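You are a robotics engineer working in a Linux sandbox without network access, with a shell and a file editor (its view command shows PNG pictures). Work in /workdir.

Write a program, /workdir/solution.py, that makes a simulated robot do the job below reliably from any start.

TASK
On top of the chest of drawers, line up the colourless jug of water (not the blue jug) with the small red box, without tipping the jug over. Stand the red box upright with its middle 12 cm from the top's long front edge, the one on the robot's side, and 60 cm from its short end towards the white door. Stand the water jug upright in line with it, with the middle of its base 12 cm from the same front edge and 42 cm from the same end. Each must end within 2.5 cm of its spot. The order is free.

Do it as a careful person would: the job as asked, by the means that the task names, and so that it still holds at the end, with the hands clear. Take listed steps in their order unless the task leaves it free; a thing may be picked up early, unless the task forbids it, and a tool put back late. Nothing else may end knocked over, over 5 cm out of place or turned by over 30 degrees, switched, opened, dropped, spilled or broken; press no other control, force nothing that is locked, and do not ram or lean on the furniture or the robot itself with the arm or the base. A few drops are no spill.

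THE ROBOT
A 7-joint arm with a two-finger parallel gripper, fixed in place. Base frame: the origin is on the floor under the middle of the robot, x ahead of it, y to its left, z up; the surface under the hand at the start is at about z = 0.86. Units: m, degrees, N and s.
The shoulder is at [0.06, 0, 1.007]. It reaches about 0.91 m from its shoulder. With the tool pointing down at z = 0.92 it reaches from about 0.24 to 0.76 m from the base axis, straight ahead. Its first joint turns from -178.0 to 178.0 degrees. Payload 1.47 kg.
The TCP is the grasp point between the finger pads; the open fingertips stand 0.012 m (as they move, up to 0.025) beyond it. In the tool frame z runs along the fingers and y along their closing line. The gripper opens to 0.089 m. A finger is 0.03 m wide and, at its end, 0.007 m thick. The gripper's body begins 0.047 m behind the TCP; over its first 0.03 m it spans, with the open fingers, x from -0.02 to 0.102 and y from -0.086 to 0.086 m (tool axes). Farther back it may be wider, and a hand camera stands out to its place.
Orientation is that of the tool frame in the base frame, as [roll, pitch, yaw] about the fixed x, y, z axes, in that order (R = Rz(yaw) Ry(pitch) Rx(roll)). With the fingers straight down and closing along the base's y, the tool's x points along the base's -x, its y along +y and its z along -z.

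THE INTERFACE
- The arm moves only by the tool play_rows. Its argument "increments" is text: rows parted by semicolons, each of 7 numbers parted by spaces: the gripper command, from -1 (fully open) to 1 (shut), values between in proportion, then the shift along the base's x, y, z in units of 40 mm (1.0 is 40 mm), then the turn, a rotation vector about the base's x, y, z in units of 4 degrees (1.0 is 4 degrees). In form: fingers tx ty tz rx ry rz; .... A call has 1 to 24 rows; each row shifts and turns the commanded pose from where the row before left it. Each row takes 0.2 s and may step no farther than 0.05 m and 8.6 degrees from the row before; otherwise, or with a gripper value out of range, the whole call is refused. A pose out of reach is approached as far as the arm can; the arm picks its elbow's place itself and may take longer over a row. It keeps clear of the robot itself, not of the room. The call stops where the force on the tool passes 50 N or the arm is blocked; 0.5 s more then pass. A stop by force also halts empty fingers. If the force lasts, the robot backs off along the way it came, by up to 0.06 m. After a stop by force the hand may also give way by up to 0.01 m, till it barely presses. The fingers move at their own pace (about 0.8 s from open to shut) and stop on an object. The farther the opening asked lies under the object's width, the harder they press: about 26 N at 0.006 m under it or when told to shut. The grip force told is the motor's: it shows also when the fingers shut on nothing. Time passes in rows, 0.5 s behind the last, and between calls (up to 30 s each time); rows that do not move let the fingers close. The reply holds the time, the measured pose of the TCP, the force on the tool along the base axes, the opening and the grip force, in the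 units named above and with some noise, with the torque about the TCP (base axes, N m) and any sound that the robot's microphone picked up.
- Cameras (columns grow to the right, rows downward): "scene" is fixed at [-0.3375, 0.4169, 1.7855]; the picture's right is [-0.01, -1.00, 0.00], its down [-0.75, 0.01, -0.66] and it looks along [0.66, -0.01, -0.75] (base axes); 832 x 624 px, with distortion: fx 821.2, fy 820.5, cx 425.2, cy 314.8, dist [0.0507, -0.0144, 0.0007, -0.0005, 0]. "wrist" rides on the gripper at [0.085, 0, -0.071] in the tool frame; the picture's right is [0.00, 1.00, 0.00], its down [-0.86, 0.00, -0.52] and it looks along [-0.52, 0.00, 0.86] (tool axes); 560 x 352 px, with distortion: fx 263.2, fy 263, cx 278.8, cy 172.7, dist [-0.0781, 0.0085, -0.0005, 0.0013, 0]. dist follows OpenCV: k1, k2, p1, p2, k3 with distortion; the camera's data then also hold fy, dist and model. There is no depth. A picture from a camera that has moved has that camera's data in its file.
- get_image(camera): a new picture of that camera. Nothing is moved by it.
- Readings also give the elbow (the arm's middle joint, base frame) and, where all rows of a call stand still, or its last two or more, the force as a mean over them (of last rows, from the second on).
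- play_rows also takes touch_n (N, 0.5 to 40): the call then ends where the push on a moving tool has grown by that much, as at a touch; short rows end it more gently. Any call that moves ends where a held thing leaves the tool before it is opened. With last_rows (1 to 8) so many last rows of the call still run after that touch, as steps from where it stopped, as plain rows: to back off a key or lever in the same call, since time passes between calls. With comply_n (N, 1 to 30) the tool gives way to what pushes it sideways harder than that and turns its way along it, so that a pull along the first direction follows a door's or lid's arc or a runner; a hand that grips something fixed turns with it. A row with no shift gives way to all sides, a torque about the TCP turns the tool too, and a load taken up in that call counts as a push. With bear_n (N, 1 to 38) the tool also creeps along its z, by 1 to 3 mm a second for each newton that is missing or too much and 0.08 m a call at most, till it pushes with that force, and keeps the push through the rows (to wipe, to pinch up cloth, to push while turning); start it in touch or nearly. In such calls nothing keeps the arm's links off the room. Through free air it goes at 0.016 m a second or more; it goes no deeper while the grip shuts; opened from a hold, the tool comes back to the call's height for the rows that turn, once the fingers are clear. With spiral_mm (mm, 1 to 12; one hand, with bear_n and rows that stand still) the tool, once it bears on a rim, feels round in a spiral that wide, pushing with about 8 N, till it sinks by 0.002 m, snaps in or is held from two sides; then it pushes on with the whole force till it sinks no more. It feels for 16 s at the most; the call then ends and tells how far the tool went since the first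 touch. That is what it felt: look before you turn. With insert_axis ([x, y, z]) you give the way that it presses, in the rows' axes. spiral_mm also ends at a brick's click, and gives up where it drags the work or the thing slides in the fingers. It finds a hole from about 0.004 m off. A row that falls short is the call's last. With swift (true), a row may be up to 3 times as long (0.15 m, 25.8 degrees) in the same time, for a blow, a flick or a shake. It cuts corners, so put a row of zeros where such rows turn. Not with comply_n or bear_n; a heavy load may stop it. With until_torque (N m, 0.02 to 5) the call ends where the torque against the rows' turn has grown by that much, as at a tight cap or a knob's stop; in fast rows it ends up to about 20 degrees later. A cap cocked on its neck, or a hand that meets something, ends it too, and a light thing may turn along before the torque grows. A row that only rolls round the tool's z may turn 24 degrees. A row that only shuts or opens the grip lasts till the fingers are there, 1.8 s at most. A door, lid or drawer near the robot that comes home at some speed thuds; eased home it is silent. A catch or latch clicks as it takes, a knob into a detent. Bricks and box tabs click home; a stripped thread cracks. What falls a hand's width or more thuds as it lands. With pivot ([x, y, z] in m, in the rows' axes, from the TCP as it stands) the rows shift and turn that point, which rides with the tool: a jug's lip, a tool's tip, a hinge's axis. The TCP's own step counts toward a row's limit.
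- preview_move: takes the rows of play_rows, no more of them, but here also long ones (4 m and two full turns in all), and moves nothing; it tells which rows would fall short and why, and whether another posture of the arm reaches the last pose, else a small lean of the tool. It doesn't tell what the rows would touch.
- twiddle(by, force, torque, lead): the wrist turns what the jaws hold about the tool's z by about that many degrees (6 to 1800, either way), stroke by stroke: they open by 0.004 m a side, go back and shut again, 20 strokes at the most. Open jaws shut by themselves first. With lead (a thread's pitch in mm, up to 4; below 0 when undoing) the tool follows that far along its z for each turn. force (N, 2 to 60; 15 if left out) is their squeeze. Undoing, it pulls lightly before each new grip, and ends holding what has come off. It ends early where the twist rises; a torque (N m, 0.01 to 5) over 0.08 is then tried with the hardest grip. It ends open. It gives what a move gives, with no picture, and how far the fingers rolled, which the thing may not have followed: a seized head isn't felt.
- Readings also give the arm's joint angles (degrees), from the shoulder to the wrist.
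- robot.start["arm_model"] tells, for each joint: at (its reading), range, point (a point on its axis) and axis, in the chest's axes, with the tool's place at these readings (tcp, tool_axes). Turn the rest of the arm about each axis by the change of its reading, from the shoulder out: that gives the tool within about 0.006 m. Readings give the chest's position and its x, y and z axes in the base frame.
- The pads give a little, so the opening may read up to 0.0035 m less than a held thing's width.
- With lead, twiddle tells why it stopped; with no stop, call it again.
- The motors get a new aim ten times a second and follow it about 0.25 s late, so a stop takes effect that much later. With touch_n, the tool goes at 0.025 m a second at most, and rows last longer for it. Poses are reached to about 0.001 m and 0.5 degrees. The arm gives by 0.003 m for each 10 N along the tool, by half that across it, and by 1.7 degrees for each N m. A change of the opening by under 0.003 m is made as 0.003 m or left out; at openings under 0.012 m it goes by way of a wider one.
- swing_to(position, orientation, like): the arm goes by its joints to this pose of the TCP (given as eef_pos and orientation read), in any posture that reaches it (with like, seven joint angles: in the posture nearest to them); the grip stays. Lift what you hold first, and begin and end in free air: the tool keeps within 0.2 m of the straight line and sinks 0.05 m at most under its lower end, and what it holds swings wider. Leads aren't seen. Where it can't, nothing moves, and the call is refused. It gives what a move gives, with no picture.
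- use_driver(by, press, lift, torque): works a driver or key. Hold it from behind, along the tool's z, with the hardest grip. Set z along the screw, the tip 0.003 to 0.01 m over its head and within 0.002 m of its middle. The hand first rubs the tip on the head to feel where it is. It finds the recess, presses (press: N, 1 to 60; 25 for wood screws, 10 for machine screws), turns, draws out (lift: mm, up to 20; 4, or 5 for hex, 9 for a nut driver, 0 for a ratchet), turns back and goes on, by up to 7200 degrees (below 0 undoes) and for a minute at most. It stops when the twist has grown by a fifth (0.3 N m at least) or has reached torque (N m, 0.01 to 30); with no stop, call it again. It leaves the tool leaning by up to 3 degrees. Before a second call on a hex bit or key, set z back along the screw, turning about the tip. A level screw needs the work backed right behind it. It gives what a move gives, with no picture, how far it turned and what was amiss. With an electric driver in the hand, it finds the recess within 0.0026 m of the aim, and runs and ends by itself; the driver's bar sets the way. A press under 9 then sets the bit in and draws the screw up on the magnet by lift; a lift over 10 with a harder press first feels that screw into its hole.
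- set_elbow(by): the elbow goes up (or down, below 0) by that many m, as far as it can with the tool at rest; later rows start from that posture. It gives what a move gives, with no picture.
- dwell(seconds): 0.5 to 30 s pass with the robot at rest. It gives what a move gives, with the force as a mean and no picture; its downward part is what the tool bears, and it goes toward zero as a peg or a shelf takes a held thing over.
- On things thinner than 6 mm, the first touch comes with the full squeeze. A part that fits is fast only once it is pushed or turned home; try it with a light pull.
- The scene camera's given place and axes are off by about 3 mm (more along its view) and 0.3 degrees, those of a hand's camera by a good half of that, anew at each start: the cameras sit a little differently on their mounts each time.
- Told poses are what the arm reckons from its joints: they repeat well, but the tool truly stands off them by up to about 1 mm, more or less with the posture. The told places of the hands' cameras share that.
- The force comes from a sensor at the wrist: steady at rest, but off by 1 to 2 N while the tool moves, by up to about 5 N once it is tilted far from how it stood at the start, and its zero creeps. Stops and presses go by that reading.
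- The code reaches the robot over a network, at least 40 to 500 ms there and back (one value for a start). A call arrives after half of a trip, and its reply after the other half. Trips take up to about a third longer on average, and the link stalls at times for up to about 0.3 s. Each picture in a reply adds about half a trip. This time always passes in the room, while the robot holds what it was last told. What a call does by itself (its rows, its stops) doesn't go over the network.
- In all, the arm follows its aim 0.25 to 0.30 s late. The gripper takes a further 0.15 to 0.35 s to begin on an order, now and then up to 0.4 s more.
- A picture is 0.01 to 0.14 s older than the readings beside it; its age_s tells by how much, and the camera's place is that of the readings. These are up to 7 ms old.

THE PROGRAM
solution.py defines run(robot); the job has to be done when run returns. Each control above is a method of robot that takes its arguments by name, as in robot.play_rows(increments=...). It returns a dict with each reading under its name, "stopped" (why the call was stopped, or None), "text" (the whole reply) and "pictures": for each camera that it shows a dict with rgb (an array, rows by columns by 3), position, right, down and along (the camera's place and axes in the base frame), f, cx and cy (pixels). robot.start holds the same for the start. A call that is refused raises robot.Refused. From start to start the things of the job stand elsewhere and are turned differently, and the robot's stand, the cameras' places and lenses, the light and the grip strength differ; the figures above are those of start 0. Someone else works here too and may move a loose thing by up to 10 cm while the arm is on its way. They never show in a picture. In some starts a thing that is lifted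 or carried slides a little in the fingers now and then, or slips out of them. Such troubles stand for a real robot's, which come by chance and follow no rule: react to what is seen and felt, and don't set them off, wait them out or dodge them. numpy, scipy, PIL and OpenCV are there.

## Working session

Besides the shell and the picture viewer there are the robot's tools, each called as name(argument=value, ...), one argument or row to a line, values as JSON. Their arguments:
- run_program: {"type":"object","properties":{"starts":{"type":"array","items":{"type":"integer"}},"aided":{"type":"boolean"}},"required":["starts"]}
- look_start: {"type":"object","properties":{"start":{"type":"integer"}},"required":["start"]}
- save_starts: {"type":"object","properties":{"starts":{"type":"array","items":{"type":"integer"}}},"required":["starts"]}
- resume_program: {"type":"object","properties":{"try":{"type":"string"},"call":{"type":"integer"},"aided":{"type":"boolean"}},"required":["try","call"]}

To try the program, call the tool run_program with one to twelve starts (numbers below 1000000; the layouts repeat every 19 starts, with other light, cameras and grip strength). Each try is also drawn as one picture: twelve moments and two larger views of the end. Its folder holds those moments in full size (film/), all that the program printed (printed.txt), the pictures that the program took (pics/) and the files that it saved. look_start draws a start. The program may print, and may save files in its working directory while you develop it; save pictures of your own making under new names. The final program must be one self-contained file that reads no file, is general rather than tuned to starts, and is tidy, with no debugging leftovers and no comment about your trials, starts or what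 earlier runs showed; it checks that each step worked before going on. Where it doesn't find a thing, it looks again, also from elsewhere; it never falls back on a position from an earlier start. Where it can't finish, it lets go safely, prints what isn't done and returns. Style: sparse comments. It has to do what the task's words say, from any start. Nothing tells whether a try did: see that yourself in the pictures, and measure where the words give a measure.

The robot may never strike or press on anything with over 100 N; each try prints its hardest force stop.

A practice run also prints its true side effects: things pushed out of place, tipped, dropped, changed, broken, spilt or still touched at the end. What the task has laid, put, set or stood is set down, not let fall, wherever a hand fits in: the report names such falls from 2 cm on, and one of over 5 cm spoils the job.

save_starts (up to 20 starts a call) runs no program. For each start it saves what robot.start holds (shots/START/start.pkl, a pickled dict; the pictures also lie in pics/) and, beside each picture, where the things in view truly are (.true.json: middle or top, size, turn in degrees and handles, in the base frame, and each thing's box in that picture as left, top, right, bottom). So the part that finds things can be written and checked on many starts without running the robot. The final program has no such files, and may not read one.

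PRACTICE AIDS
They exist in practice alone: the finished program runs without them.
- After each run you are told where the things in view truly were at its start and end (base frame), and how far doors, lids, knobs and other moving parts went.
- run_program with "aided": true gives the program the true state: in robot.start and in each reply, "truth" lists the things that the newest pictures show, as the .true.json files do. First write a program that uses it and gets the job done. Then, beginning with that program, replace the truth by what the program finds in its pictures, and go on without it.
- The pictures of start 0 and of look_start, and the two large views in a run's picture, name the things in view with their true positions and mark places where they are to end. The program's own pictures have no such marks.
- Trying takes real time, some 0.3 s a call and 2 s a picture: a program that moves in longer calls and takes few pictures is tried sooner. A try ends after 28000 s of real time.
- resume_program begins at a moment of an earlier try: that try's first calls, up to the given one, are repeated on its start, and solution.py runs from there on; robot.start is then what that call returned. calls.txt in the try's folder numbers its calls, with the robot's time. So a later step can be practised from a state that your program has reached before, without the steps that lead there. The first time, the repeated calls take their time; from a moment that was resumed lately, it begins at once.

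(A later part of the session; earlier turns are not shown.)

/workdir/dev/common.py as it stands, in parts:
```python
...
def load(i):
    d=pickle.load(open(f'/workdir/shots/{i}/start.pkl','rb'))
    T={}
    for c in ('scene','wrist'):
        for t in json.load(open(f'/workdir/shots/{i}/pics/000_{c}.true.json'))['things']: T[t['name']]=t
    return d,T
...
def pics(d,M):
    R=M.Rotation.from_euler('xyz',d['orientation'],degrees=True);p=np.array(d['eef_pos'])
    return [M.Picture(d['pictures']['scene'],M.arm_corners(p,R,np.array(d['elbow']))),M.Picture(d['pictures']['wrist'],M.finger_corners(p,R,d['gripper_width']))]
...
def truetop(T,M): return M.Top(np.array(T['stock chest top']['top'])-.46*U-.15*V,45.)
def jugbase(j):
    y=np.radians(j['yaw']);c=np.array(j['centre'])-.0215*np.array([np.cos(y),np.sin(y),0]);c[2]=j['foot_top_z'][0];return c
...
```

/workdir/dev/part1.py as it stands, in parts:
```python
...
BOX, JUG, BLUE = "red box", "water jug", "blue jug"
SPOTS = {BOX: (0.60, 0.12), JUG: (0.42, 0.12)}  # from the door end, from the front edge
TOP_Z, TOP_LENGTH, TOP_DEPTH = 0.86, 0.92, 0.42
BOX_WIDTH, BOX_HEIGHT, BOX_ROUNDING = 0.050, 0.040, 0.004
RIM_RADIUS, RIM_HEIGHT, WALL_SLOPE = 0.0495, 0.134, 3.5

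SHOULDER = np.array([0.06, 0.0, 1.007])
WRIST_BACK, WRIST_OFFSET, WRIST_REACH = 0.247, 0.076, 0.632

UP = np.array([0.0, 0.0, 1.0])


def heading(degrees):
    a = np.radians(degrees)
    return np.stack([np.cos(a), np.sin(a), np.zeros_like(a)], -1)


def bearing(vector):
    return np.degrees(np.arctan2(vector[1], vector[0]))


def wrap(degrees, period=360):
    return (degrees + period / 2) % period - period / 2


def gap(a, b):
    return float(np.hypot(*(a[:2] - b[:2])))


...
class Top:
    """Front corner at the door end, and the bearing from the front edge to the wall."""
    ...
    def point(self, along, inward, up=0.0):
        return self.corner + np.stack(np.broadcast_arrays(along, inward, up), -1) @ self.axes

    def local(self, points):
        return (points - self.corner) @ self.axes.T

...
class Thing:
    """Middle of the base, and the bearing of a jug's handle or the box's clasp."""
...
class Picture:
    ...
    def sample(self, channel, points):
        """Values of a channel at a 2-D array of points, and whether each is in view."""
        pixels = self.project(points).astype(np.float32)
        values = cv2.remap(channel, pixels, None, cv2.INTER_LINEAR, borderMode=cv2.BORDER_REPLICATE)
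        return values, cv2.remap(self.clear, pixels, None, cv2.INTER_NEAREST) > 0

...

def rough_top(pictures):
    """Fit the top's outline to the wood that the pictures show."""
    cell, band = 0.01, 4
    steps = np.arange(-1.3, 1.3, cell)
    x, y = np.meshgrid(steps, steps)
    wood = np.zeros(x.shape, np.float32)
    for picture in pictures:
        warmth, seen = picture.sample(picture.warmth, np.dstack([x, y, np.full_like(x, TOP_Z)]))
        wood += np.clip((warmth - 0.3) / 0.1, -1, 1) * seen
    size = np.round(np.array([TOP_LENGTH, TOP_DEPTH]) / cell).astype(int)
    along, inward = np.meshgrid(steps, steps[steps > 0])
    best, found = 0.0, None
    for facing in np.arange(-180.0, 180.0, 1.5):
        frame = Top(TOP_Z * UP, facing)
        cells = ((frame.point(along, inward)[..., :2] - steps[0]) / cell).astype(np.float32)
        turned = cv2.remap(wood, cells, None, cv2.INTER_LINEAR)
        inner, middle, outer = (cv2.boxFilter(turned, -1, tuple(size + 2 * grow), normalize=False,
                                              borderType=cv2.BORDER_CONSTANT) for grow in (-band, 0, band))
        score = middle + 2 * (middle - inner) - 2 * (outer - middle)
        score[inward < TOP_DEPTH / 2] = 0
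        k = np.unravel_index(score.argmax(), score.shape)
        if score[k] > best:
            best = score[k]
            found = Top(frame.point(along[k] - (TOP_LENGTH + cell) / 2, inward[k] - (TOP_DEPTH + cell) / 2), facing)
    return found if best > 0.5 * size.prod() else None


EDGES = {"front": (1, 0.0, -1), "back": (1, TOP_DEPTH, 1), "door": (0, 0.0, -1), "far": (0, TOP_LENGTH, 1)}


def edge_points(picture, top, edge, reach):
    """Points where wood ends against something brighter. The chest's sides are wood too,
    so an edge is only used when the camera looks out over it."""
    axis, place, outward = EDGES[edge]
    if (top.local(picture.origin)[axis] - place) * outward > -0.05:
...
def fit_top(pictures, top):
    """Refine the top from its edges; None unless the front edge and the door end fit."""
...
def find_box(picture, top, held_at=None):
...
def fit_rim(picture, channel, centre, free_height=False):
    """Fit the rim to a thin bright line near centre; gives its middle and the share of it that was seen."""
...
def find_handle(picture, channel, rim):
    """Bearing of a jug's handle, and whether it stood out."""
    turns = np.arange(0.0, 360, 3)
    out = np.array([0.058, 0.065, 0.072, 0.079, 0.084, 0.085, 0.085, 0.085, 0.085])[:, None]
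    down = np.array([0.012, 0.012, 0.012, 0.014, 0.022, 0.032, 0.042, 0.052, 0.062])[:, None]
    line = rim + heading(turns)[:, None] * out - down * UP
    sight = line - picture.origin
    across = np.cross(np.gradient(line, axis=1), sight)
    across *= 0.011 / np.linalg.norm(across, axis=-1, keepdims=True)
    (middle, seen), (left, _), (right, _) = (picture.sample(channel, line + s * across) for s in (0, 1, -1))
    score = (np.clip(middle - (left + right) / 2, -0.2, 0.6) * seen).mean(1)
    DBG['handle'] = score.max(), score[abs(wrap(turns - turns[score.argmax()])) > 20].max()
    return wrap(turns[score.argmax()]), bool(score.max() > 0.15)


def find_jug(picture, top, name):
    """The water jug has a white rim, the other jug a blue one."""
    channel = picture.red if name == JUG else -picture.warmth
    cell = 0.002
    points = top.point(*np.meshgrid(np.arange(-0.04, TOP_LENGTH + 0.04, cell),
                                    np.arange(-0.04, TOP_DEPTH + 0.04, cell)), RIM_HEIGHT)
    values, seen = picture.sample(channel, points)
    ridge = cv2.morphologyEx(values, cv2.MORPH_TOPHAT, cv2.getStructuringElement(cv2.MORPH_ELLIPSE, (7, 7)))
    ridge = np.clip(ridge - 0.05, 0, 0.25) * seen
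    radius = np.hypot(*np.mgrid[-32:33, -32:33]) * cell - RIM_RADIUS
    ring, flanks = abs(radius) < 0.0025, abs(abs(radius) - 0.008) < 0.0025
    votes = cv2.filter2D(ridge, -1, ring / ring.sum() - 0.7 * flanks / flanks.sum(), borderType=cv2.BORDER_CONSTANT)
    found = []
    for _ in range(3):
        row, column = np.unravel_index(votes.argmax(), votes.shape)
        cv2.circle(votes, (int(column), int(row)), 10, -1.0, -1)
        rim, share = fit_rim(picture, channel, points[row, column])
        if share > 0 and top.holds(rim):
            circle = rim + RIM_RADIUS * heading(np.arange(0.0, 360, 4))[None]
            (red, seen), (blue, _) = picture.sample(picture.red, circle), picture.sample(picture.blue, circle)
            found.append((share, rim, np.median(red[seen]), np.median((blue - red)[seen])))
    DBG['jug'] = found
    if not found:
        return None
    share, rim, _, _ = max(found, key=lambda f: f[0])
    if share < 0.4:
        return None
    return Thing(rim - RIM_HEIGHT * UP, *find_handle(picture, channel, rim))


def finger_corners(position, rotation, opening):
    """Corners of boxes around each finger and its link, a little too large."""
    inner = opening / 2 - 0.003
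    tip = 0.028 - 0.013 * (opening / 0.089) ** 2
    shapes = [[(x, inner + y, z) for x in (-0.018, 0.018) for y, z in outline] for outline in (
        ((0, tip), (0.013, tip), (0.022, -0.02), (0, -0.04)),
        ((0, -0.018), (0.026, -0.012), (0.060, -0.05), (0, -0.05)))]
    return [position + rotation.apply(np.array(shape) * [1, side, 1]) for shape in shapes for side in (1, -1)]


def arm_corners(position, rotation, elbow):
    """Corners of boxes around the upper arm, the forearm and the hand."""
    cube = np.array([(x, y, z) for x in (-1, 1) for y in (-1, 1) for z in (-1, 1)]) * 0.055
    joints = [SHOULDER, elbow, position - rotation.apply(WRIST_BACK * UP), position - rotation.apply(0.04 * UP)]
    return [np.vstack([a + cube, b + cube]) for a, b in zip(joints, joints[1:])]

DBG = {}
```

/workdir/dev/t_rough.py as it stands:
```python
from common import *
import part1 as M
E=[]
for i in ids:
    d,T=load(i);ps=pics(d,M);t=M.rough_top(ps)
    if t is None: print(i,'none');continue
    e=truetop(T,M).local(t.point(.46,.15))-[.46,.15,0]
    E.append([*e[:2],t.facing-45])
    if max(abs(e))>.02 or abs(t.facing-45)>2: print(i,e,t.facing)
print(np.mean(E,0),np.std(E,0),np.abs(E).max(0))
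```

View /workdir/dev/z.png

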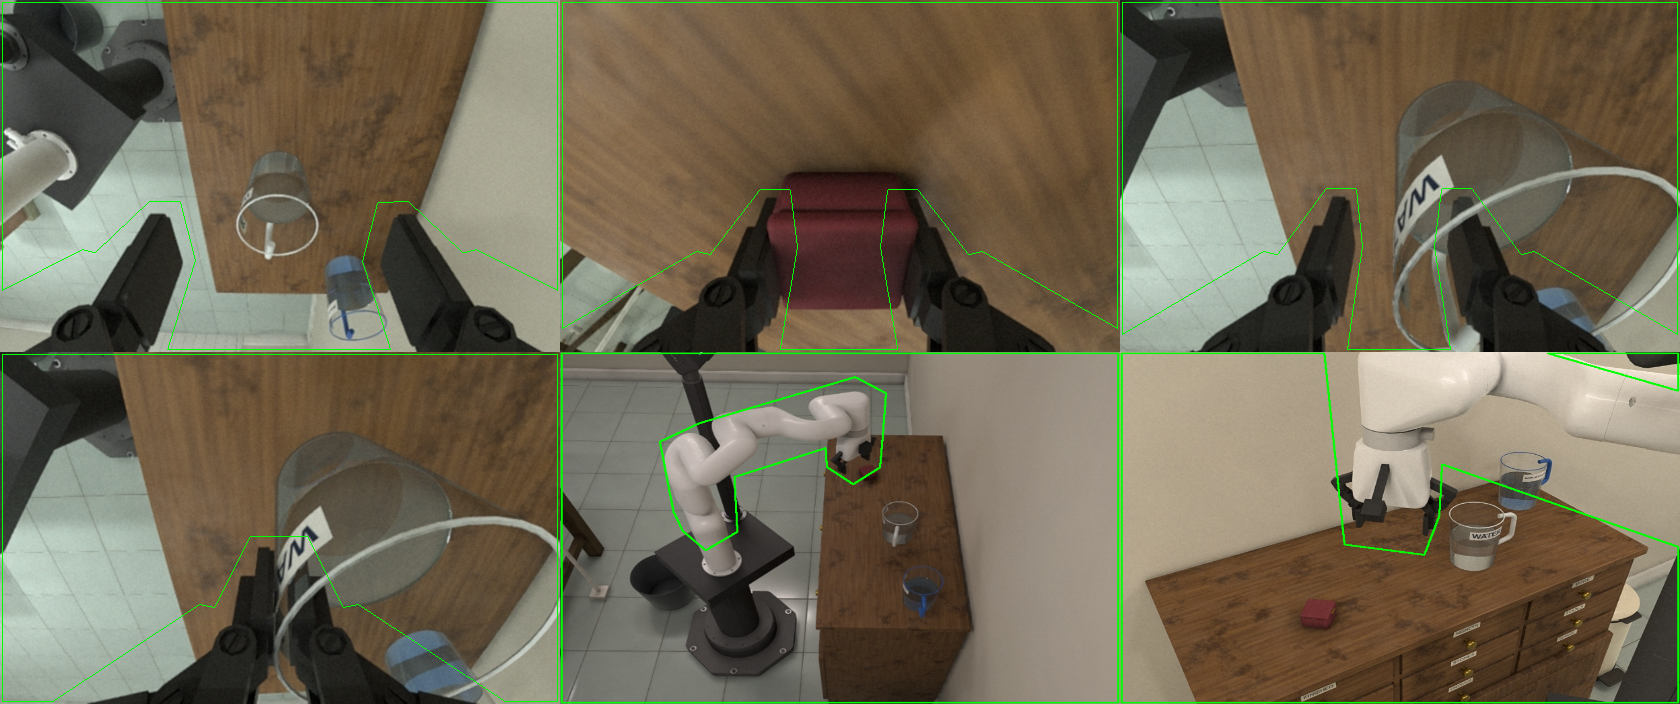

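```bash
cd /workdir/dev; python3 - <<'E'
s=open('part1.py').read()
s=s.replace("inner = opening / 2 - 0.003","inner = opening / 2 - 0.0005").replace("for x in (-0.018, 0.018)","for x in (-0.016, 0.016)").replace("tip = 0.028 - 0.013","tip = 0.026 - 0.013")
s=s.replace("((0, tip), (0.013, tip), (0.022, -0.02), (0, -0.04)),","((0, tip), (0.009, tip), (0.018, -0.02), (0, -0.04)),").replace("((0, -0.018), (0.026, -0.012), (0.060, -0.05), (0, -0.05))","((0, -0.02), (0.022, -0.018), (0.050, -0.05), (0, -0.05))")
open('part1.py','w').write(s)
E
cat > t_ev.py <<'E'
from common import *
import part1 as M
ims=[]
for i in (15,108,129,113):
    d,T=load(i);ps=pics(d,M);t=truetop(T,M)
    P=t.point(*np.meshgrid(np.arange(1.2,-.4,-.004),np.arange(.7,-.3,-.004)))
    col=[]
    for p in ps:
        w,s=p.sample(p.warmth,P);col.append(np.uint8(128+120*np.clip((w-.3)/.1,-1,1)*s))
    ims.append(np.vstack(col))
cv2.imwrite('z.png',np.hstack(ims))
E
python3 t_ev.py
cat > t_find.py <<'E'
from common import *
import part1 as M,time
R={}
for i in ids:
    d,T=load(i);ps=pics(d,M);t=truetop(T,M)
    Tb=load(i%19)[1]
    for c,p in zip(('scene','wrist'),ps):
        b=M.find_box(p,t)
        if b:
            e=(b.base-T['red ring box']['centre'])[:2];y=T['red ring box']['yaw']+180
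            R.setdefault(c+' box',[]).append([*e,M.wrap(b.turn-y,90),b.turn_seen,b.turn_seen and abs(M.wrap(b.turn-y))>20])
        for n,k in ((M.JUG,'water jug'),(M.BLUE,'jug of bath detergent')):
            j=M.find_jug(p,t,n)
            if j and k in T:
                e=(j.base-jugbase(T[k]))[:2];a=M.wrap(j.turn-T[k]['yaw'])
                R.setdefault(c+n,[]).append([*e,a*j.turn_seen,j.turn_seen,0])
                if np.hypot(*e)>.015 or (j.turn_seen and abs(a)>15): print(i,c,n,e,a,np.array(M.DBG['handle']),[np.array([f[0],f[2],f[3]]) for f in M.DBG['jug']][:1])
for k,v in R.items():
    v=np.array(v,float);print(k,len(v),v.mean(0),v.std(0),np.abs(v).max(0))
E
time python3 t_find.py | tail -70
```

```text
1 wrist blue jug [-0.1992 -0.0541] -15.0 [0.5564 0.1423] [array([ 0.5333,  4.9252, -0.1345])]
5 wrist blue jug [-0.1614 -0.0514] -12.0 [0.2599 0.1871] [array([ 0.4   ,  4.766 , -0.0548])]
8 wrist blue jug [-0.1993 -0.1007] -12.0 [0.3208 0.1521] [array([ 0.5333,  5.2334, -0.0841])]
17 wrist water jug [-0.0014  0.0001] 73.0 [0.2043 0.171 ] [array([0.5   , 5.125 , 0.0608])]
105 wrist blue jug [-0.2759  0.0688] -12.0 [0.6    0.1184] [array([ 0.4889,  4.4877, -0.1098])]
106 scene blue jug [-0.2819 -0.0245] -12.0 [0.3077 0.1198] [array([ 0.4556,  4.6343, -0.1867])]
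106 wrist blue jug [-0.2848 -0.0227] -12.0 [0.3358 0.0813] [array([ 0.5333,  4.7093, -0.1183])]
110 scene blue jug [-0.2187  0.1474] -9.0 [0.2647 0.161 ] [array([ 0.4778,  4.8347, -0.2415])]
110 wrist blue jug [-0.2229  0.1529] -12.0 [0.5538 0.1152] [array([ 0.8889,  4.9546, -0.0961])]
124 scene water jug [-0.0022  0.0018] 169.0 [0.2482 0.0879] [array([ 0.5111,  4.8521, -0.0955])]
124 wrist blue jug [-0.2801  0.0687] -12.0 [0.3509 0.0581] [array([ 0.5   ,  4.9133, -0.2387])]
127 wrist water jug [0.0033 0.0039] 73.0 [0.2586 0.1583] [array([ 0.4   ,  5.207 , -0.0906])]
128 scene blue jug [-0.2482  0.1682] -12.0 [0.2494 0.1643] [array([ 0.4333,  4.9124, -0.1795])]
128 wrist blue jug [-0.251   0.1604] -12.0 [0.5842 0.1465] [array([ 0.4889,  5.2655, -0.1021])]
129 scene blue jug [-0.2283  0.1612] -12.0 [0.3396 0.2097] [array([0.4222, 4.2987, 0.1573])]
129 wrist blue jug [-0.2276  0.1548] -12.0 [0.4266 0.1036] [array([ 0.4667,  4.8311, -0.2353])]
139 scene blue jug [-0.2822  0.0778] -9.0 [0.2836 0.1265] [array([ 0.4667,  4.734 , -0.1625])]
139 wrist blue jug [-0.289   0.0795] -15.0 [0.6    0.0857] [array([ 0.7444,  4.8736, -0.1454])]
145 scene blue jug [-0.2685 -0.0641] -12.0 [0.344  0.1538] [array([ 0.4444,  5.1255, -0.1391])]
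145 wrist blue jug [-0.2694 -0.06  ] -12.0 [0.4771 0.154 ] [array([ 0.4333,  4.8645, -0.1995])]
146 scene blue jug [-0.1459 -0.0913] -12.0 [0.1918 0.1398] [array([0.4778, 4.0775, 0.0291])]
151 wrist water jug [0.001  0.0015] 37.0 [0.4341 0.1081] [array([ 0.4667,  5.0691, -0.0383])]
152 scene blue jug [-0.1158 -0.1166] -9.0 [0.3512 0.1852] [array([0.6333, 4.7207, 0.054 ])]
154 scene blue jug [-0.226   0.0979] -12.0 [0.3862 0.1524] [array([ 0.4778,  5.0847, -0.2253])]
162 scene water jug [-0.0076  0.0052] -128.0 [0.2236 0.2202] [array([ 0.5444,  5.0919, -0.1896])]
164 scene blue jug [0.008  0.0084] -180.0 [0.1723 0.0732] [array([ 0.4333,  4.5061, -0.0232])]
166 wrist blue jug [-0.2538  0.1625] -15.0 [0.6    0.1674] [array([0.3778, 4.5197, 0.0886])]
172 wrist blue jug [-0.2009 -0.0537] -15.0 [0.6    0.1048] [array([ 0.6   ,  4.8918, -0.1409])]
173 scene blue jug [-0.2303  0.1088] -174.0 [0.1738 0.118 ] [array([ 0.4222,  5.0376, -0.1542])]
174 wrist water jug [-0.0035  0.0015] -107.0 [0.3343 0.3144] [array([ 0.4111,  4.9738, -0.0854])]
176 scene water jug [-0.0028  0.0027] 79.0 [0.1988 0.1507] [array([ 0.4222,  4.9744, -0.0304])]
178 scene blue jug [-0.2681  0.1976] -12.0 [0.2516 0.1065] [array([ 0.4778,  4.7222, -0.148 ])]
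scene box 67 [-0.0012  0.0009 -0.1181  0.3134  0.    ] [0.0041 0.0041 1.1419 0.4639 0.    ] [0.0123 0.0119 4.3071 1.     0.    ]
wristblue jug 20 [-0.1555  0.0251 -9.3     1.      0.    ] [0.1189 0.0792 5.1    0.     0.    ] [ 0.289   0.1625 15.      1.      0.    ]
scenewater jug 77 [ 0.0015 -0.0003 -0.5584  1.      0.    ] [ 0.0046  0.004  25.9407  0.      0.    ] [  0.0123   0.0082 169.       1.       0.    ]
wristwater jug 36 [ 0.0003 -0.0009 -0.75    0.9167  0.    ] [ 0.002   0.0021 25.788   0.2764  0.    ] [  0.0042   0.005  107.       1.       0.    ]
sceneblue jug 26 [ -0.096    0.0254 -18.6923   0.9231   0.    ] [ 0.1184  0.0767 45.9538  0.2665  0.    ] [  0.2822   0.1976 180.       1.       0.    ]
wrist box 24 [-0.0014 -0.0006 -0.1272  0.25    0.    ] [0.0015 0.0019 1.343  0.433  0.    ] [0.0046 0.0049 2.5426 1.     0.    ]
real	0m19.443s
user	0m17.353s
sys	0m0.761s
```

View /workdir/dev/z.png

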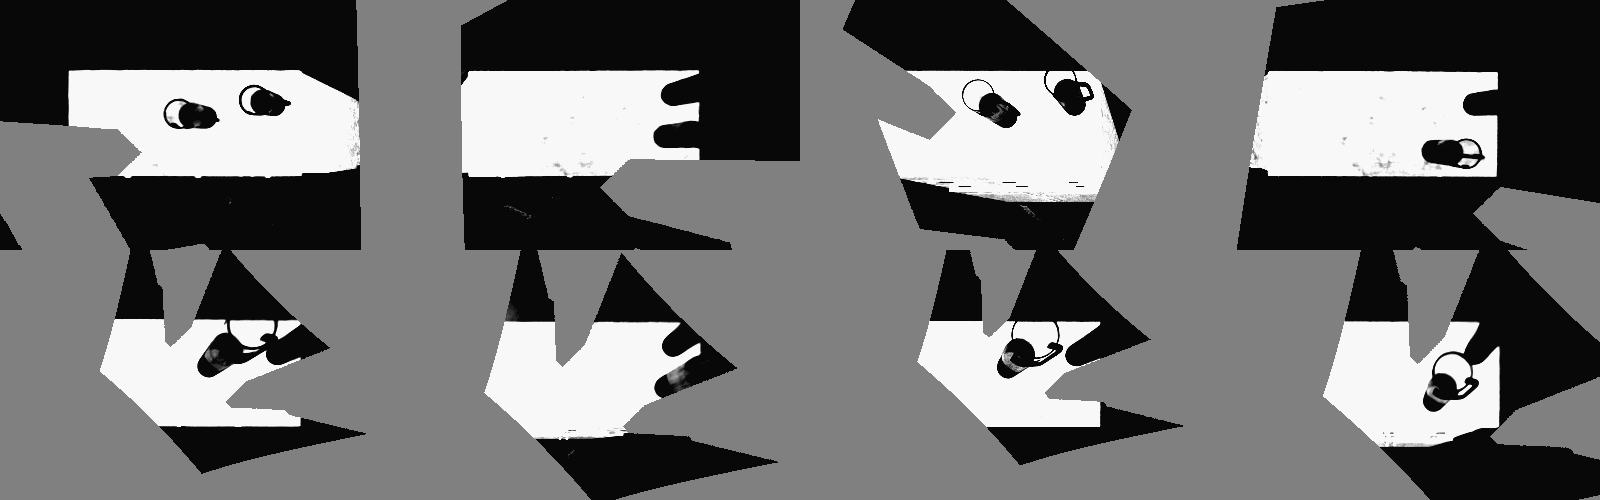

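```bash
cd /workdir/dev; python3 - <<'E'
s=open('part1.py').read()
a=s.index('def rough_top');b=s.index('EDGES = {')
s=s[:a]+'''def rough_top(pictures):
    """Fit the top's outline to where the pictures show wood ending."""
    cell = 0.01
    steps = np.arange(-1.4, 1.4, cell)
    x, y = np.meshgrid(steps, steps)
    wood = np.zeros(x.shape, np.float32)
    for picture in pictures:
        warmth, seen = picture.sample(picture.warmth, np.dstack([x, y, np.full_like(x, TOP_Z)]))
        wood += np.clip((warmth - 0.3) / 0.1, -1, 1) * seen
    length, depth = round(TOP_LENGTH / cell), round(TOP_DEPTH / cell)
    along, inward = np.meshgrid(steps, steps[steps > 0])

    def sums(values, columns, rows):
        return cv2.boxFilter(values, -1, (columns, rows), anchor=(0, 0), normalize=False,
                             borderType=cv2.BORDER_CONSTANT)

    best, found = 0.0, None
    for facing in np.arange(-180.0, 180.0, 1.5):
        frame = Top(TOP_Z * UP, facing)
        cells = ((frame.point(along, inward)[..., :2] - steps[0]) / cell).astype(np.float32)
        turned = np.clip(cv2.remap(wood, cells, None, cv2.INTER_LINEAR), -1, 1)
        score = 0.02 * sums(turned, length, depth)
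        for axis, span, line in ((0, depth, (length, 1)), (1, length, (1, depth))):
            before, after = np.roll(turned, 1, axis), np.roll(turned, -1, axis)
            score += sums(np.maximum(np.minimum(after, -before), 0), *line)
            score += np.roll(sums(np.maximum(np.minimum(before, -after), 0), *line), -span, axis)
        score = score[:-depth, :-length]
        k = np.unravel_index(score.argmax(), score.shape)
        if score[k] > best:
            best, found = score[k], Top(frame.point(along[k], inward[k]), facing)
    return found if best > 80 else None


'''+s[b:]
s=s.replace("channel = picture.red if name == JUG else -picture.warmth","channel = picture.red if name == JUG else 0.7 * picture.blue - 1.2 * picture.red")
s=s.replace('''    DBG['handle'] = score.max(), score[abs(wrap(turns - turns[score.argmax()])) > 20].max()
    return wrap(turns[score.argmax()]), bool(score.max() > 0.15)
''','''    turn = turns[score.argmax()]
    rival = score[abs(wrap(turns - turn)) > 20].max()
    DBG['handle'] = score.max(), rival
    return wrap(turn), bool(score.max() > max(0.25, 1.6 * rival))
''')
open('part1.py','w').write(s)
E
python3 t_rough.py; python3 t_find.py | tail -30
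cat > part2.py <<'E'
class Trouble(Exception):
    """A step did not work out."""


@dataclass
class Pose:
    """A TCP pose: the tool hangs down, its camera looks along yaw, then it leans by roll and pitch."""
    position: np.ndarray
    yaw: float
    roll: float = 0.0
    pitch: float = 0.0

    @property
    def angles(self):
        return np.array([self.yaw, self.roll, self.pitch])

    @property
    def rotation(self):
        return Rotation.from_euler("ZXY", self.angles, degrees=True) * TOOL_DOWN

    def moved(self, by):
        return Pose(self.position + by, *self.angles)

    def at_z(self, z):
        return self.moved((z - self.position[2]) * UP)

    def wrist_turn(self):
        """About what the last joint reads here."""
        return bearing(self.position - SHOULDER) - 180 - self.yaw

    def unwound(self):
        return Pose(self.position, self.yaw + self.wrist_turn() - wrap(self.wrist_turn()), self.roll, self.pitch)

    def in_reach(self):
        axis = self.rotation.apply(UP)
        wrist = self.position - WRIST_BACK * axis - SHOULDER
        return np.hypot(wrist @ axis, np.linalg.norm(np.cross(wrist, axis)) - WRIST_OFFSET) < WRIST_REACH

    def drawn_in(self):
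        pose, inward = self, -0.005 * heading(bearing(self.position - SHOULDER))
        while not pose.in_reach() and gap(pose.position, SHOULDER) > 0.3:
            pose = pose.moved(inward)
        return pose

    def raised(self, z):
        """Straight above this pose: at z, or as near to it as the arm gets."""
        while z > self.position[2] and not self.at_z(z).in_reach():
            z -= 0.005
        return self.at_z(max(z, self.position[2]))


class Arm:
    def __init__(self, robot):
        self.robot, self.state, self.grip = robot, robot.start, -1.0

    @property
    def pose(self):
        rotation = Rotation.from_euler("xyz", self.state["orientation"], degrees=True)
        pose = Pose(np.array(self.state["eef_pos"]), *(rotation * TOOL_DOWN.inv()).as_euler("ZXY", degrees=True))
        pose.yaw += 360 * round((pose.wrist_turn() - self.state["joint angles"][6]) / 360)
        return pose

    @property
    def opening(self):
        return self.state["gripper_width"]

    def play(self, rows, **options):
        text = ";".join(" ".join(f"{value:.4f}" for value in (self.grip, *row)) for row in rows)
        self.state = self.robot.play_rows(increments=text, **options)

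    def set_opening(self, width):
        self.grip = float(np.clip(1 - 2 * width / FULL_OPENING, -1, 1))
        self.play(np.zeros((3, 6)))

    def load(self):
        self.play(np.zeros((3, 6)))
        return -self.state["wrist_force"][2]

    def glide(self, goal, speed=0.2, **options):
        """Go straight to goal with a soft start and stop; tells whether the tool got there unhindered."""
        start = self.pose
        shift, turn = goal.position - start.position, goal.angles - start.angles
        rows = max(np.linalg.norm(shift) / (speed * ROW_TIME), np.linalg.norm(turn) / 7)
        pieces = int(rows // 22) + 1
        count = int(np.ceil(rows / pieces)) + 2
        pace = np.minimum(1, np.minimum(np.arange(count) + 1, count - np.arange(count)) / 3)
        done = np.append(0, np.cumsum(pace) / pace.sum())
        for piece in range(pieces):
            poses = [Pose(start.position + f * shift, *(start.angles + f * turn)) for f in (piece + done) / pieces]
            self.play([[*(b.position - a.position) / 0.04, *(b.rotation * a.rotation.inv()).as_rotvec(degrees=True) / 4]
                       for a, b in zip(poses, poses[1:])], **options)
            if self.state["stopped"]:
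                return False
        here = self.pose
        return np.linalg.norm(here.position - goal.position) < 0.005 and max(abs(here.angles - goal.angles)) < 3

    def go(self, goal, speed=0.2, **options):
        if not self.glide(goal, speed, **options):
            raise Trouble(self.state["stopped"] or "the arm fell short")

    def picture(self, camera, pictures=None):
        data = (pictures or self.robot.get_image(camera=camera)["pictures"])[camera]
        pose = self.pose
        if camera == "wrist":
            return Picture(data, finger_corners(pose.position, pose.rotation, self.opening))
        return Picture(data, arm_corners(pose.position, pose.rotation, np.array(self.state["elbow"])))


def columns(name, thing):
    """A thing as upright cylinders: x, y, z of the upper end, radius."""
    if name == BOX:
        return [[*thing.base + BOX_HEIGHT * UP, BOX_WIDTH * 0.71]]
    rim = thing.base + RIM_HEIGHT * UP
    if not thing.turn_seen:
        return [[*rim, HANDLE_REACH]]
    return [[*rim, RIM_RADIUS + 0.002]] + [[*rim + out * heading(thing.turn), 0.012] for out in (0.065, 0.083)]


def hand_balls(pose, opening):
    """The hand as balls: x, y, z, radius."""
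    half = opening / 2
    balls = [(0, side * y, z, r) for side in (1, -1) for y, z, r in (
        (half, 0.005, 0.017), (half + 0.008, -0.022, 0.020), (half + 0.018, -0.050, 0.025), (0.062, -0.075, 0.026))]
    balls += [(0, 0, -0.09, 0.045), (0.088, 0, -0.073, 0.027), (0.06, 0, -0.11, 0.03),
              (-0.04, 0, -0.125, 0.04), (0, 0, -0.17, 0.06), (0, 0, -0.25, 0.07)]
    balls = np.array(balls)
    return np.column_stack([pose.position + pose.rotation.apply(balls[:, :3]), balls[:, 3]])


class Job:
    def __init__(self, robot):
        self.arm = Arm(robot)
        self.top = None
        self.things = {}
        self.held = None

    def spot(self, name):
        return self.top.point(*SPOTS[name])

    def note(self, picture, rough=False):
        """Update what is known from a picture; returns the things that it shows."""
        seen = {}
        for name in (BOX, JUG, BLUE):
            if name == self.held:
                continue
            thing = find_box(picture, self.top) if name == BOX else find_jug(picture, self.top, name)
            if thing is None:
                continue
            known = self.things.get(name)
            if known and gap(known.base, thing.base) < (0.025 if rough else 0.01):
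                if rough:
                    thing = known
                elif known.turn_seen and not thing.turn_seen:
                    turn = known.turn + (wrap(thing.turn - known.turn, 90) if name == BOX else 0)
                    thing = Thing(thing.base, turn, True)
            seen[name] = self.things[name] = thing
        return seen

    def look(self, camera="wrist"):
        return self.note(self.arm.picture(camera), rough=camera != "wrist")

    def travel(self, goal):
        """Up, across above the jugs, and down."""
        safe = (self.top.corner[2] if self.top else TOP_Z) + TRAVEL_HEIGHT
        start, end = self.arm.pose.raised(safe), goal.raised(safe)
        stops = [pose.at_z(max(safe, pose.position[2])).drawn_in() for pose in (start, end)]
        for pose in (start, *stops, end, goal):
            here = self.arm.pose
            if np.linalg.norm(pose.position - here.position) > 0.004 or max(abs(pose.angles - here.angles)) > 2:
                self.arm.go(pose)

    def visit(self, along, inward, up, pitch=0.0, turn=0.0):
        """Bring the open hand over the top, with its camera looking towards the door end."""
        if self.arm.opening < FULL_OPENING - 0.005:
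            self.arm.set_opening(FULL_OPENING)
        place = self.top.point(along, np.clip(inward, 0.06, TOP_DEPTH - 0.13), TRAVEL_HEIGHT)
        pose = Pose(place, self.top.facing - 90 + turn, 0.0, pitch).unwound()
        self.travel(pose.raised(self.top.corner[2] + up).drawn_in())

    def measure_top(self):
        pictures = [self.arm.picture(camera, self.arm.state["pictures"]) for camera in ("scene", "wrist")]
        first = pictures[0]
        for attempt in range(4):
            self.top = rough_top(pictures)
            if self.top is None:
                pose = self.arm.pose
                self.travel(Pose(pose.position, pose.yaw - 60).unwound().raised(TOP_Z + 0.35))
                pictures += [self.arm.picture("scene"), self.arm.picture("wrist")]
                continue
            views = []
            for along, up, pitch in SURVEY:
                self.visit(along + (0, 0.05, -0.05, 0.1)[attempt], 0.15, up, pitch)
                views.append(self.arm.picture("wrist"))
            pictures += views
            self.top = fit_top(views, rough_top(pictures) or self.top)
            if self.top:
                self.note(first, rough=True)
                for picture in views:
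                    self.note(picture)
                return
        raise Trouble("the edges of the top were not found")

    def search(self, name):
        self.things.pop(name, None)
        if name in self.look("scene"):
            return
        for inward, turn in ((0.15, 0.0), (0.28, 0.0), (0.15, -90.0)):
            for along in (0.75, 0.55, 0.35, 0.15):
                self.visit(along, inward, 0.32, 15.0, turn)
                if name in self.look() or name in self.look("scene"):
                    return
        raise Trouble(f"the {name} was not found")

    def locate(self, name):
        """Look at the thing from straight above it."""
        for turn in (0.0, 0.0, -45.0, -90.0, 0.0):
            if name not in self.things:
                self.search(name)
            expected = self.things[name].base
            self.visit(*self.top.local(expected)[:2], VIEW_HEIGHT[name], turn=turn)
            thing = self.look().get(name)
            if thing is None:
                self.search(name)
            elif gap(thing.base, expected) < 0.04 and (thing.turn_seen or name == BOX):
                return thing
        raise Trouble(f"no clear view of the {name}")

    def room(self, name, balls, shifts):
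        """For each shift of the balls, their distance to the wall and the other things."""
        centres = balls[:, :3] + shifts[:, None]
        room = TOP_DEPTH - self.top.local(centres)[..., 1]
        for other, thing in self.things.items():
            for x, y, z, radius in columns(other, thing) if other != name else ():
                aside = np.hypot(centres[..., 0] - x, centres[..., 1] - y) - radius
                above = centres[..., 2] - z
                room = np.minimum(room, np.where(above > 0, np.hypot(np.maximum(aside, 0), above), aside))
        return (room - balls[:, 3]).min(1)

    def grasps(self, name):
        """Possible grasps with their drawbacks: the box by two sides, the jug by its wall."""
        thing = self.things[name]
        for pitch in (0.0, 8.0, -8.0, 16.0, -16.0):
            if name == BOX:
                for turn in (0, 90, 180, 270):
                    on_clasp = thing.turn_seen and turn % 180
                    place = thing.base + (BOX_GRASP_HEIGHT + 0.0003 * abs(pitch)) * UP
                    yield Pose(place, thing.turn + turn, 0.0, pitch), abs(pitch) / 4 + (5 if on_clasp else 0)
                continue
            for turn in range(0, 360, 15):
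                spoke = self.top.facing + turn
                if abs(wrap(spoke - thing.turn)) < 60:
                    continue
                radius = RIM_RADIUS - 0.001 - JUG_GRASP_DEPTH * np.tan(np.radians(WALL_SLOPE))
                place = thing.base + radius * heading(spoke) + (RIM_HEIGHT - JUG_GRASP_DEPTH) * UP
                for side in (1, -1):
                    yield Pose(place, spoke + 90 * side, WALL_SLOPE * side, pitch), abs(pitch) / 4 + abs(turn - 180) / 180

    def choose_grasp(self, name):
        shift = self.spot(name) - self.things[name].base
        ends = np.array([0 * shift, shift])
        options = []
        for pose, cost in self.grasps(name):
            pose = pose.unwound()
            hovers = [pose.moved(end + HOVER * UP) for end in ends]
            if all(hover.in_reach() and abs(hover.wrist_turn()) < 158 for hover in hovers):
                room = self.room(name, hand_balls(pose, OPENING[name]), ends).min()
                if room > 0.003:
                    cost += abs(pose.yaw - self.arm.pose.yaw) / 180 + 400 * max(0, 0.025 - room)
                    options.append((cost, pose))
        if not options:
            raise Trouble(f"no room to take the {name}")
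        return min(options, key=lambda option: option[0])[1]

    def route(self, name):
        """The shortest way to the spot, with one bend at most, that keeps clear; as places of the thing's base."""
        thing, spot = self.things[name], self.spot(name)
        carried = np.array(columns(name, thing))
        carried[:, 2] = thing.base[2]
        balls = np.vstack([carried, hand_balls(self.arm.pose, OPENING[name])])
        bends = self.top.point(*np.meshgrid(np.arange(0.08, TOP_LENGTH - 0.07, 0.04),
                                            np.arange(0.07, TOP_DEPTH - 0.07, 0.03))).reshape(-1, 3)
        first, last = self.room(name, balls, np.array([thing.base, spot]) - thing.base)
        options = []
        for way in [[thing.base, spot]] + [[thing.base, bend, spot] for bend in bends]:
            legs = list(zip(way, way[1:]))
            places = np.vstack([np.linspace(a, b, int(gap(a, b) / 0.01) + 2) for a, b in legs])
            room = self.room(name, balls, places - thing.base)
            if room.min() > min(0.008, first - 0.002) and last > 0:
                cost = sum(gap(a, b) for a, b in legs) + 0.03 * len(legs) + np.maximum(0, 0.03 - room).sum()
                options.append((cost, way))
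        if not options:
            raise Trouble(f"the way of the {name} is blocked")
        way = min(options, key=lambda option: option[0])[1]
        return [place for a, b in zip(way, way[1:]) for place in np.linspace(a, b, int(gap(a, b) / LEG) + 2)[1:]]

    def offset_in_hand(self, name, expected):
        """Where the thing's base is from the TCP, seen from close by; None if it isn't about where expected."""
        picture, tcp = self.arm.picture("wrist"), self.arm.pose.position
        if name == BOX:
            box = find_box(picture, self.top, tcp + expected)
            return box and box.base - tcp
        rim, share = fit_rim(picture, picture.red, tcp + expected + RIM_HEIGHT * UP, free_height=True)
        DBG['share'] = share
        return rim - RIM_HEIGHT * UP - tcp if share > 0.2 else None

    def approach(self, name):
        """Get the open fingers round the thing, following it if it is moved meanwhile."""
        arm = self.arm
        self.locate(name)
        for _ in range(4):
            planned, grasp = self.things[name], self.choose_grasp(name)
            if abs(arm.opening - OPENING[name]) > 0.005:
                arm.set_opening(OPENING[name])
            self.travel(grasp.moved(HOVER * UP))
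            thing = self.look().get(name)
            if thing is None:
                raise Trouble(f"the {name} is no longer there")
            twist = wrap(thing.turn - planned.turn, 90 if name == BOX else 360)
            if gap(thing.base, planned.base) < 0.008 and abs(twist) < (6 if name == BOX else 15):
                break
        else:
            raise Trouble(f"the {name} does not stay put")
        grasp = grasp.moved(thing.base - planned.base)
        grasp.yaw += twist if name == BOX else 0
        if self.room(name, hand_balls(grasp, OPENING[name]), np.zeros((1, 3)))[0] < 0:
            raise Trouble(f"something now stands too near the {name}")
        arm.go(grasp.moved((HOVER - 0.008) * UP))
        arm.go(grasp, 0.025, touch_n=5)
        expected = thing.base - arm.pose.position
        offset = self.offset_in_hand(name, expected)
        if offset is None or gap(offset, expected) > 0.008:
            raise Trouble(f"the {name} is not between the fingers")
        return offset

    def check_hold(self, name):
        narrowest, widest = HELD_OPENING[name]
        if not narrowest < self.arm.opening < widest:
            raise Trouble(f"the {name} is not held")

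    def carry(self, name):
        """Take the thing, carry it low to its spot and check the hold on the way."""
        arm = self.arm
        offset = self.approach(name)
        way = self.route(name)
        empty = arm.load()
        self.held = name
        arm.set_opening(SQUEEZE[name])
        self.check_hold(name)
        grasp = arm.pose
        first = offset = self.offset_in_hand(name, offset)
        if first is None:
            raise Trouble(f"the {name} is not seen in the fingers")
        for place in [grasp.position + first] + way:
            goal = grasp.moved(place - offset - grasp.position).at_z(grasp.position[2] + LIFT + first[2] - offset[2])
            arm.go(goal, 0.03 if gap(goal.position, arm.pose.position) < 0.01 else 0.08)
            self.check_hold(name)
            offset = self.offset_in_hand(name, offset)
            if offset is None or np.linalg.norm(offset - first) > MAX_SLIDE:
                raise Trouble(f"the {name} has slid in the fingers")
            self.things[name].base = self.top.point(*self.top.local(arm.pose.position + offset)[:2])
            if name == JUG and arm.load() - empty < 1.5:
                raise Trouble("the jug's weight is not on the hand")

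    def let_go(self):
        """Set down what is held, open the fingers and draw the hand straight up."""
        arm, name = self.arm, self.held
        if name:
            lowest = self.top.corner[2] + (BOX_GRASP_HEIGHT if name == BOX else RIM_HEIGHT - JUG_GRASP_DEPTH) - 0.004
            if arm.opening > HELD_OPENING[name][0]:
                arm.glide(arm.pose.at_z(lowest), 0.012, touch_n=4)
            arm.set_opening(OPENING[name])
            self.held = None
        safe = (self.top.corner[2] if self.top else TOP_Z) + TRAVEL_HEIGHT
        if arm.pose.position[2] < safe - 0.005:
            arm.glide(arm.pose.raised(safe), 0.08)

    def misses(self):
        """How far each thing stands from its spot, seen with the hand clear of both."""
        self.visit(SPOTS[BOX][0] - 0.04, SPOTS[BOX][1], 0.3)
        seen = self.look()
        for name in SPOTS:
            if name not in seen:
                seen[name] = self.locate(name)
        return {name: gap(seen[name].base, self.spot(name)) for name in SPOTS}

    def attempt(self, name):
        try:
            self.carry(name)
        except (Trouble, self.arm.robot.Refused) as trouble:
            print(f"Moving the {name}: {trouble}.")
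        self.let_go()

    def work(self):
        self.measure_top()
        wanted = [BOX, JUG]
        for round_ in range(ROUNDS):
            for name in wanted:
                self.attempt(name)
            misses = self.misses()
            wanted = [name for name in SPOTS if misses[name] > (0.01 if round_ < ROUNDS // 2 else 0.018)]
            if not wanted:
                break
        return misses


def run(robot):
    job = Job(robot)
    try:
        misses = job.work()
    except (Trouble, robot.Refused) as trouble:
        job.let_go()
        print(f"Not done: the box and the jug are not known to be lined up ({trouble}).")
        return
    for name, miss in misses.items():
        print(f"{'Done' if miss < 0.02 else 'Not done'}: the {name} stands {miss * 100:.1f} cm from its spot.")
E
python3 - <<'E'
s=open('/workdir/dev/part1.py').read()
s=s.replace('''UP = np.array([0.0, 0.0, 1.0])
''','''FULL_OPENING, ROW_TIME = 0.089, 0.2
TOOL_DOWN = Rotation.from_euler("xyz", [180, 0, 180], degrees=True)

TRAVEL_HEIGHT, HOVER, LIFT, LEG = 0.20, 0.06, 0.015, 0.10
VIEW_HEIGHT = {BOX: 0.20, JUG: 0.235}
SURVEY = ((0.14, 0.28, 0.0), (0.38, 0.33, 10.0), (0.62, 0.32, 20.0))  # from the door end, height, pitch
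BOX_GRASP_HEIGHT, JUG_GRASP_DEPTH = 0.028, 0.018
OPENING = {BOX: FULL_OPENING, JUG: 0.044}
SQUEEZE = {BOX: BOX_WIDTH - 0.007, JUG: 0.0}
HELD_OPENING = {BOX: (0.046, 0.057), JUG: (0.002, 0.011)}
MAX_SLIDE, ROUNDS = 0.012, 8

UP = np.array([0.0, 0.0, 1.0])
''').replace("RIM_RADIUS, RIM_HEIGHT, WALL_SLOPE = 0.0495, 0.134, 3.5","RIM_RADIUS, RIM_HEIGHT, WALL_SLOPE, HANDLE_REACH = 0.0495, 0.134, 3.5, 0.095")
open('/workdir/dev/part1.py','w').write(s)
E
cat > tracer.py <<'E'


import pickle as _pk
_run = run
np.set_printoptions(precision=4, suppress=True, linewidth=200)


def run(robot):
    T = {}
    log = open('trace.txt', 'w')
    pics = []

    def say(*a):
        print(*a, file=log, flush=True)

    def truth(r):
        for t in r.get('truth') or []:
            if t['name'] in ('water jug', 'red ring box', 'jug of bath detergent', 'red ring box lid'):
                k = (t['centre'], t.get('yaw', t.get('now')), t.get('tilt'))
                if T.get(t['name'], {}).get('k') != k and (t['name'] != 'red ring box lid' or abs(t['now']) > 1):
                    say('      TRUE', t['name'], *k)
                t['k'] = k
            T[t['name']] = t

    class P:
        Refused = robot.Refused
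        start = robot.start
        n = 0

        def __getattr__(s, name):
            def f(**kw):
                r = getattr(robot, name)(**kw)
                P.n += 1
                if 'eef_pos' in r:
                    say(P.n, name[:4], r['t'], r['eef_pos'], r['orientation'], 'F', r['wrist_force'], 'T', r['ft_torque'], 'w', r['gripper_width'], r['finger_force'], 'j', r['joint angles'][2], r['joint angles'][6], r['stopped'] or '', [l for l in r['text'].split('\n') if 'sound' in l or 'heard' in l] or '')
                else:
                    say(P.n, name, kw.get('camera'))
                truth(r)
                return r
            return f

    def wrapm(cls, name, after):
        old = getattr(cls, '_' + name, None) or getattr(cls, name)
        setattr(cls, '_' + name, old)

        def new(self, *a, **k):
            r = old(self, *a, **k)
            after(self, r, *a, **k)
            return r
        setattr(cls, name, new)

    def pic(arm, r, camera, pictures=None):
        pics.append(dict(n=P.n, camera=camera, state={k: v for k, v in arm.state.items() if k not in ('pictures', 'truth')}, origin=r.origin, truth=dict(T)))
        _pk.dump(pics, open('pics.pkl', 'wb'))
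    wrapm(Arm, 'picture', pic)
    wrapm(Job, 'note', lambda s, r, *a, **k: say('   seen', {n: (t.base, round(float(t.turn), 1), t.turn_seen) for n, t in r.items()}))
    wrapm(Job, 'measure_top', lambda s, r: say('   TOP', s.top.corner, s.top.facing))
    wrapm(Job, 'choose_grasp', lambda s, r, n: say('   grasp', n, r))
    wrapm(Job, 'route', lambda s, r, n: say('   route', len(r)))
    wrapm(Job, 'offset_in_hand', lambda s, r, n, e: say('   inhand', n, r, 'exp', e, DBG.get('share') if n == JUG else ''))
    truth(robot.start)
    _run(P())
E
cat > build.sh <<'E'
cd /workdir/dev; (cat part1.py; echo; echo; cat part2.py) > core.py; cat core.py tracer.py > ../solution.py; python3 -c "import core"
E
sh build.sh
```

```text
129 [-0.0397  0.0003  0.    ] 45.0
171 [-0.0202 -0.0002  0.    ] 45.0
[ 0.0003 -0.0022 -0.0303] [0.0089 0.0043 0.3   ] [0.0397 0.0109 1.5   ]
104 scene blue jug [ 0.0171 -0.0066] -3.0 [0.4242 0.1271] [array([0.4111, 4.6187, 0.0414])]
127 wrist water jug [0.0033 0.0039] 73.0 [0.2586 0.1583] [array([ 0.4   ,  5.207 , -0.0906])]
151 wrist water jug [0.001  0.0015] 37.0 [0.4341 0.1081] [array([ 0.4667,  5.0691, -0.0383])]
scene box 67 [-0.0012  0.0009 -0.1181  0.3134  0.    ] [0.0041 0.0041 1.1419 0.4639 0.    ] [0.0123 0.0119 4.3071 1.     0.    ]
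wristblue jug 16 [ 0.0002 -0.0015 -2.4375  0.9375  0.    ] [0.0026 0.0018 1.1709 0.2421 0.    ] [0.0062 0.0059 3.     1.     0.    ]
scenewater jug 77 [ 0.0015 -0.0003 -1.8831  0.8442  0.    ] [0.0046 0.004  2.0574 0.3627 0.    ] [0.0123 0.0082 8.     1.     0.    ]
wristwater jug 36 [ 0.0003 -0.0009  0.6111  0.7778  0.    ] [ 0.002   0.0021 14.0204  0.4157  0.    ] [ 0.0042  0.005  73.      1.      0.    ]
sceneblue jug 29 [ 0.0017 -0.0006 -1.4483  0.8621  0.    ] [0.0057 0.005  1.4991 0.3448 0.    ] [0.0171 0.0085 3.     1.     0.    ]
wrist box 24 [-0.0014 -0.0006 -0.1272  0.25    0.    ] [0.0015 0.0019 1.343  0.433  0.    ] [0.0046 0.0049 2.5426 1.     0.    ]
```

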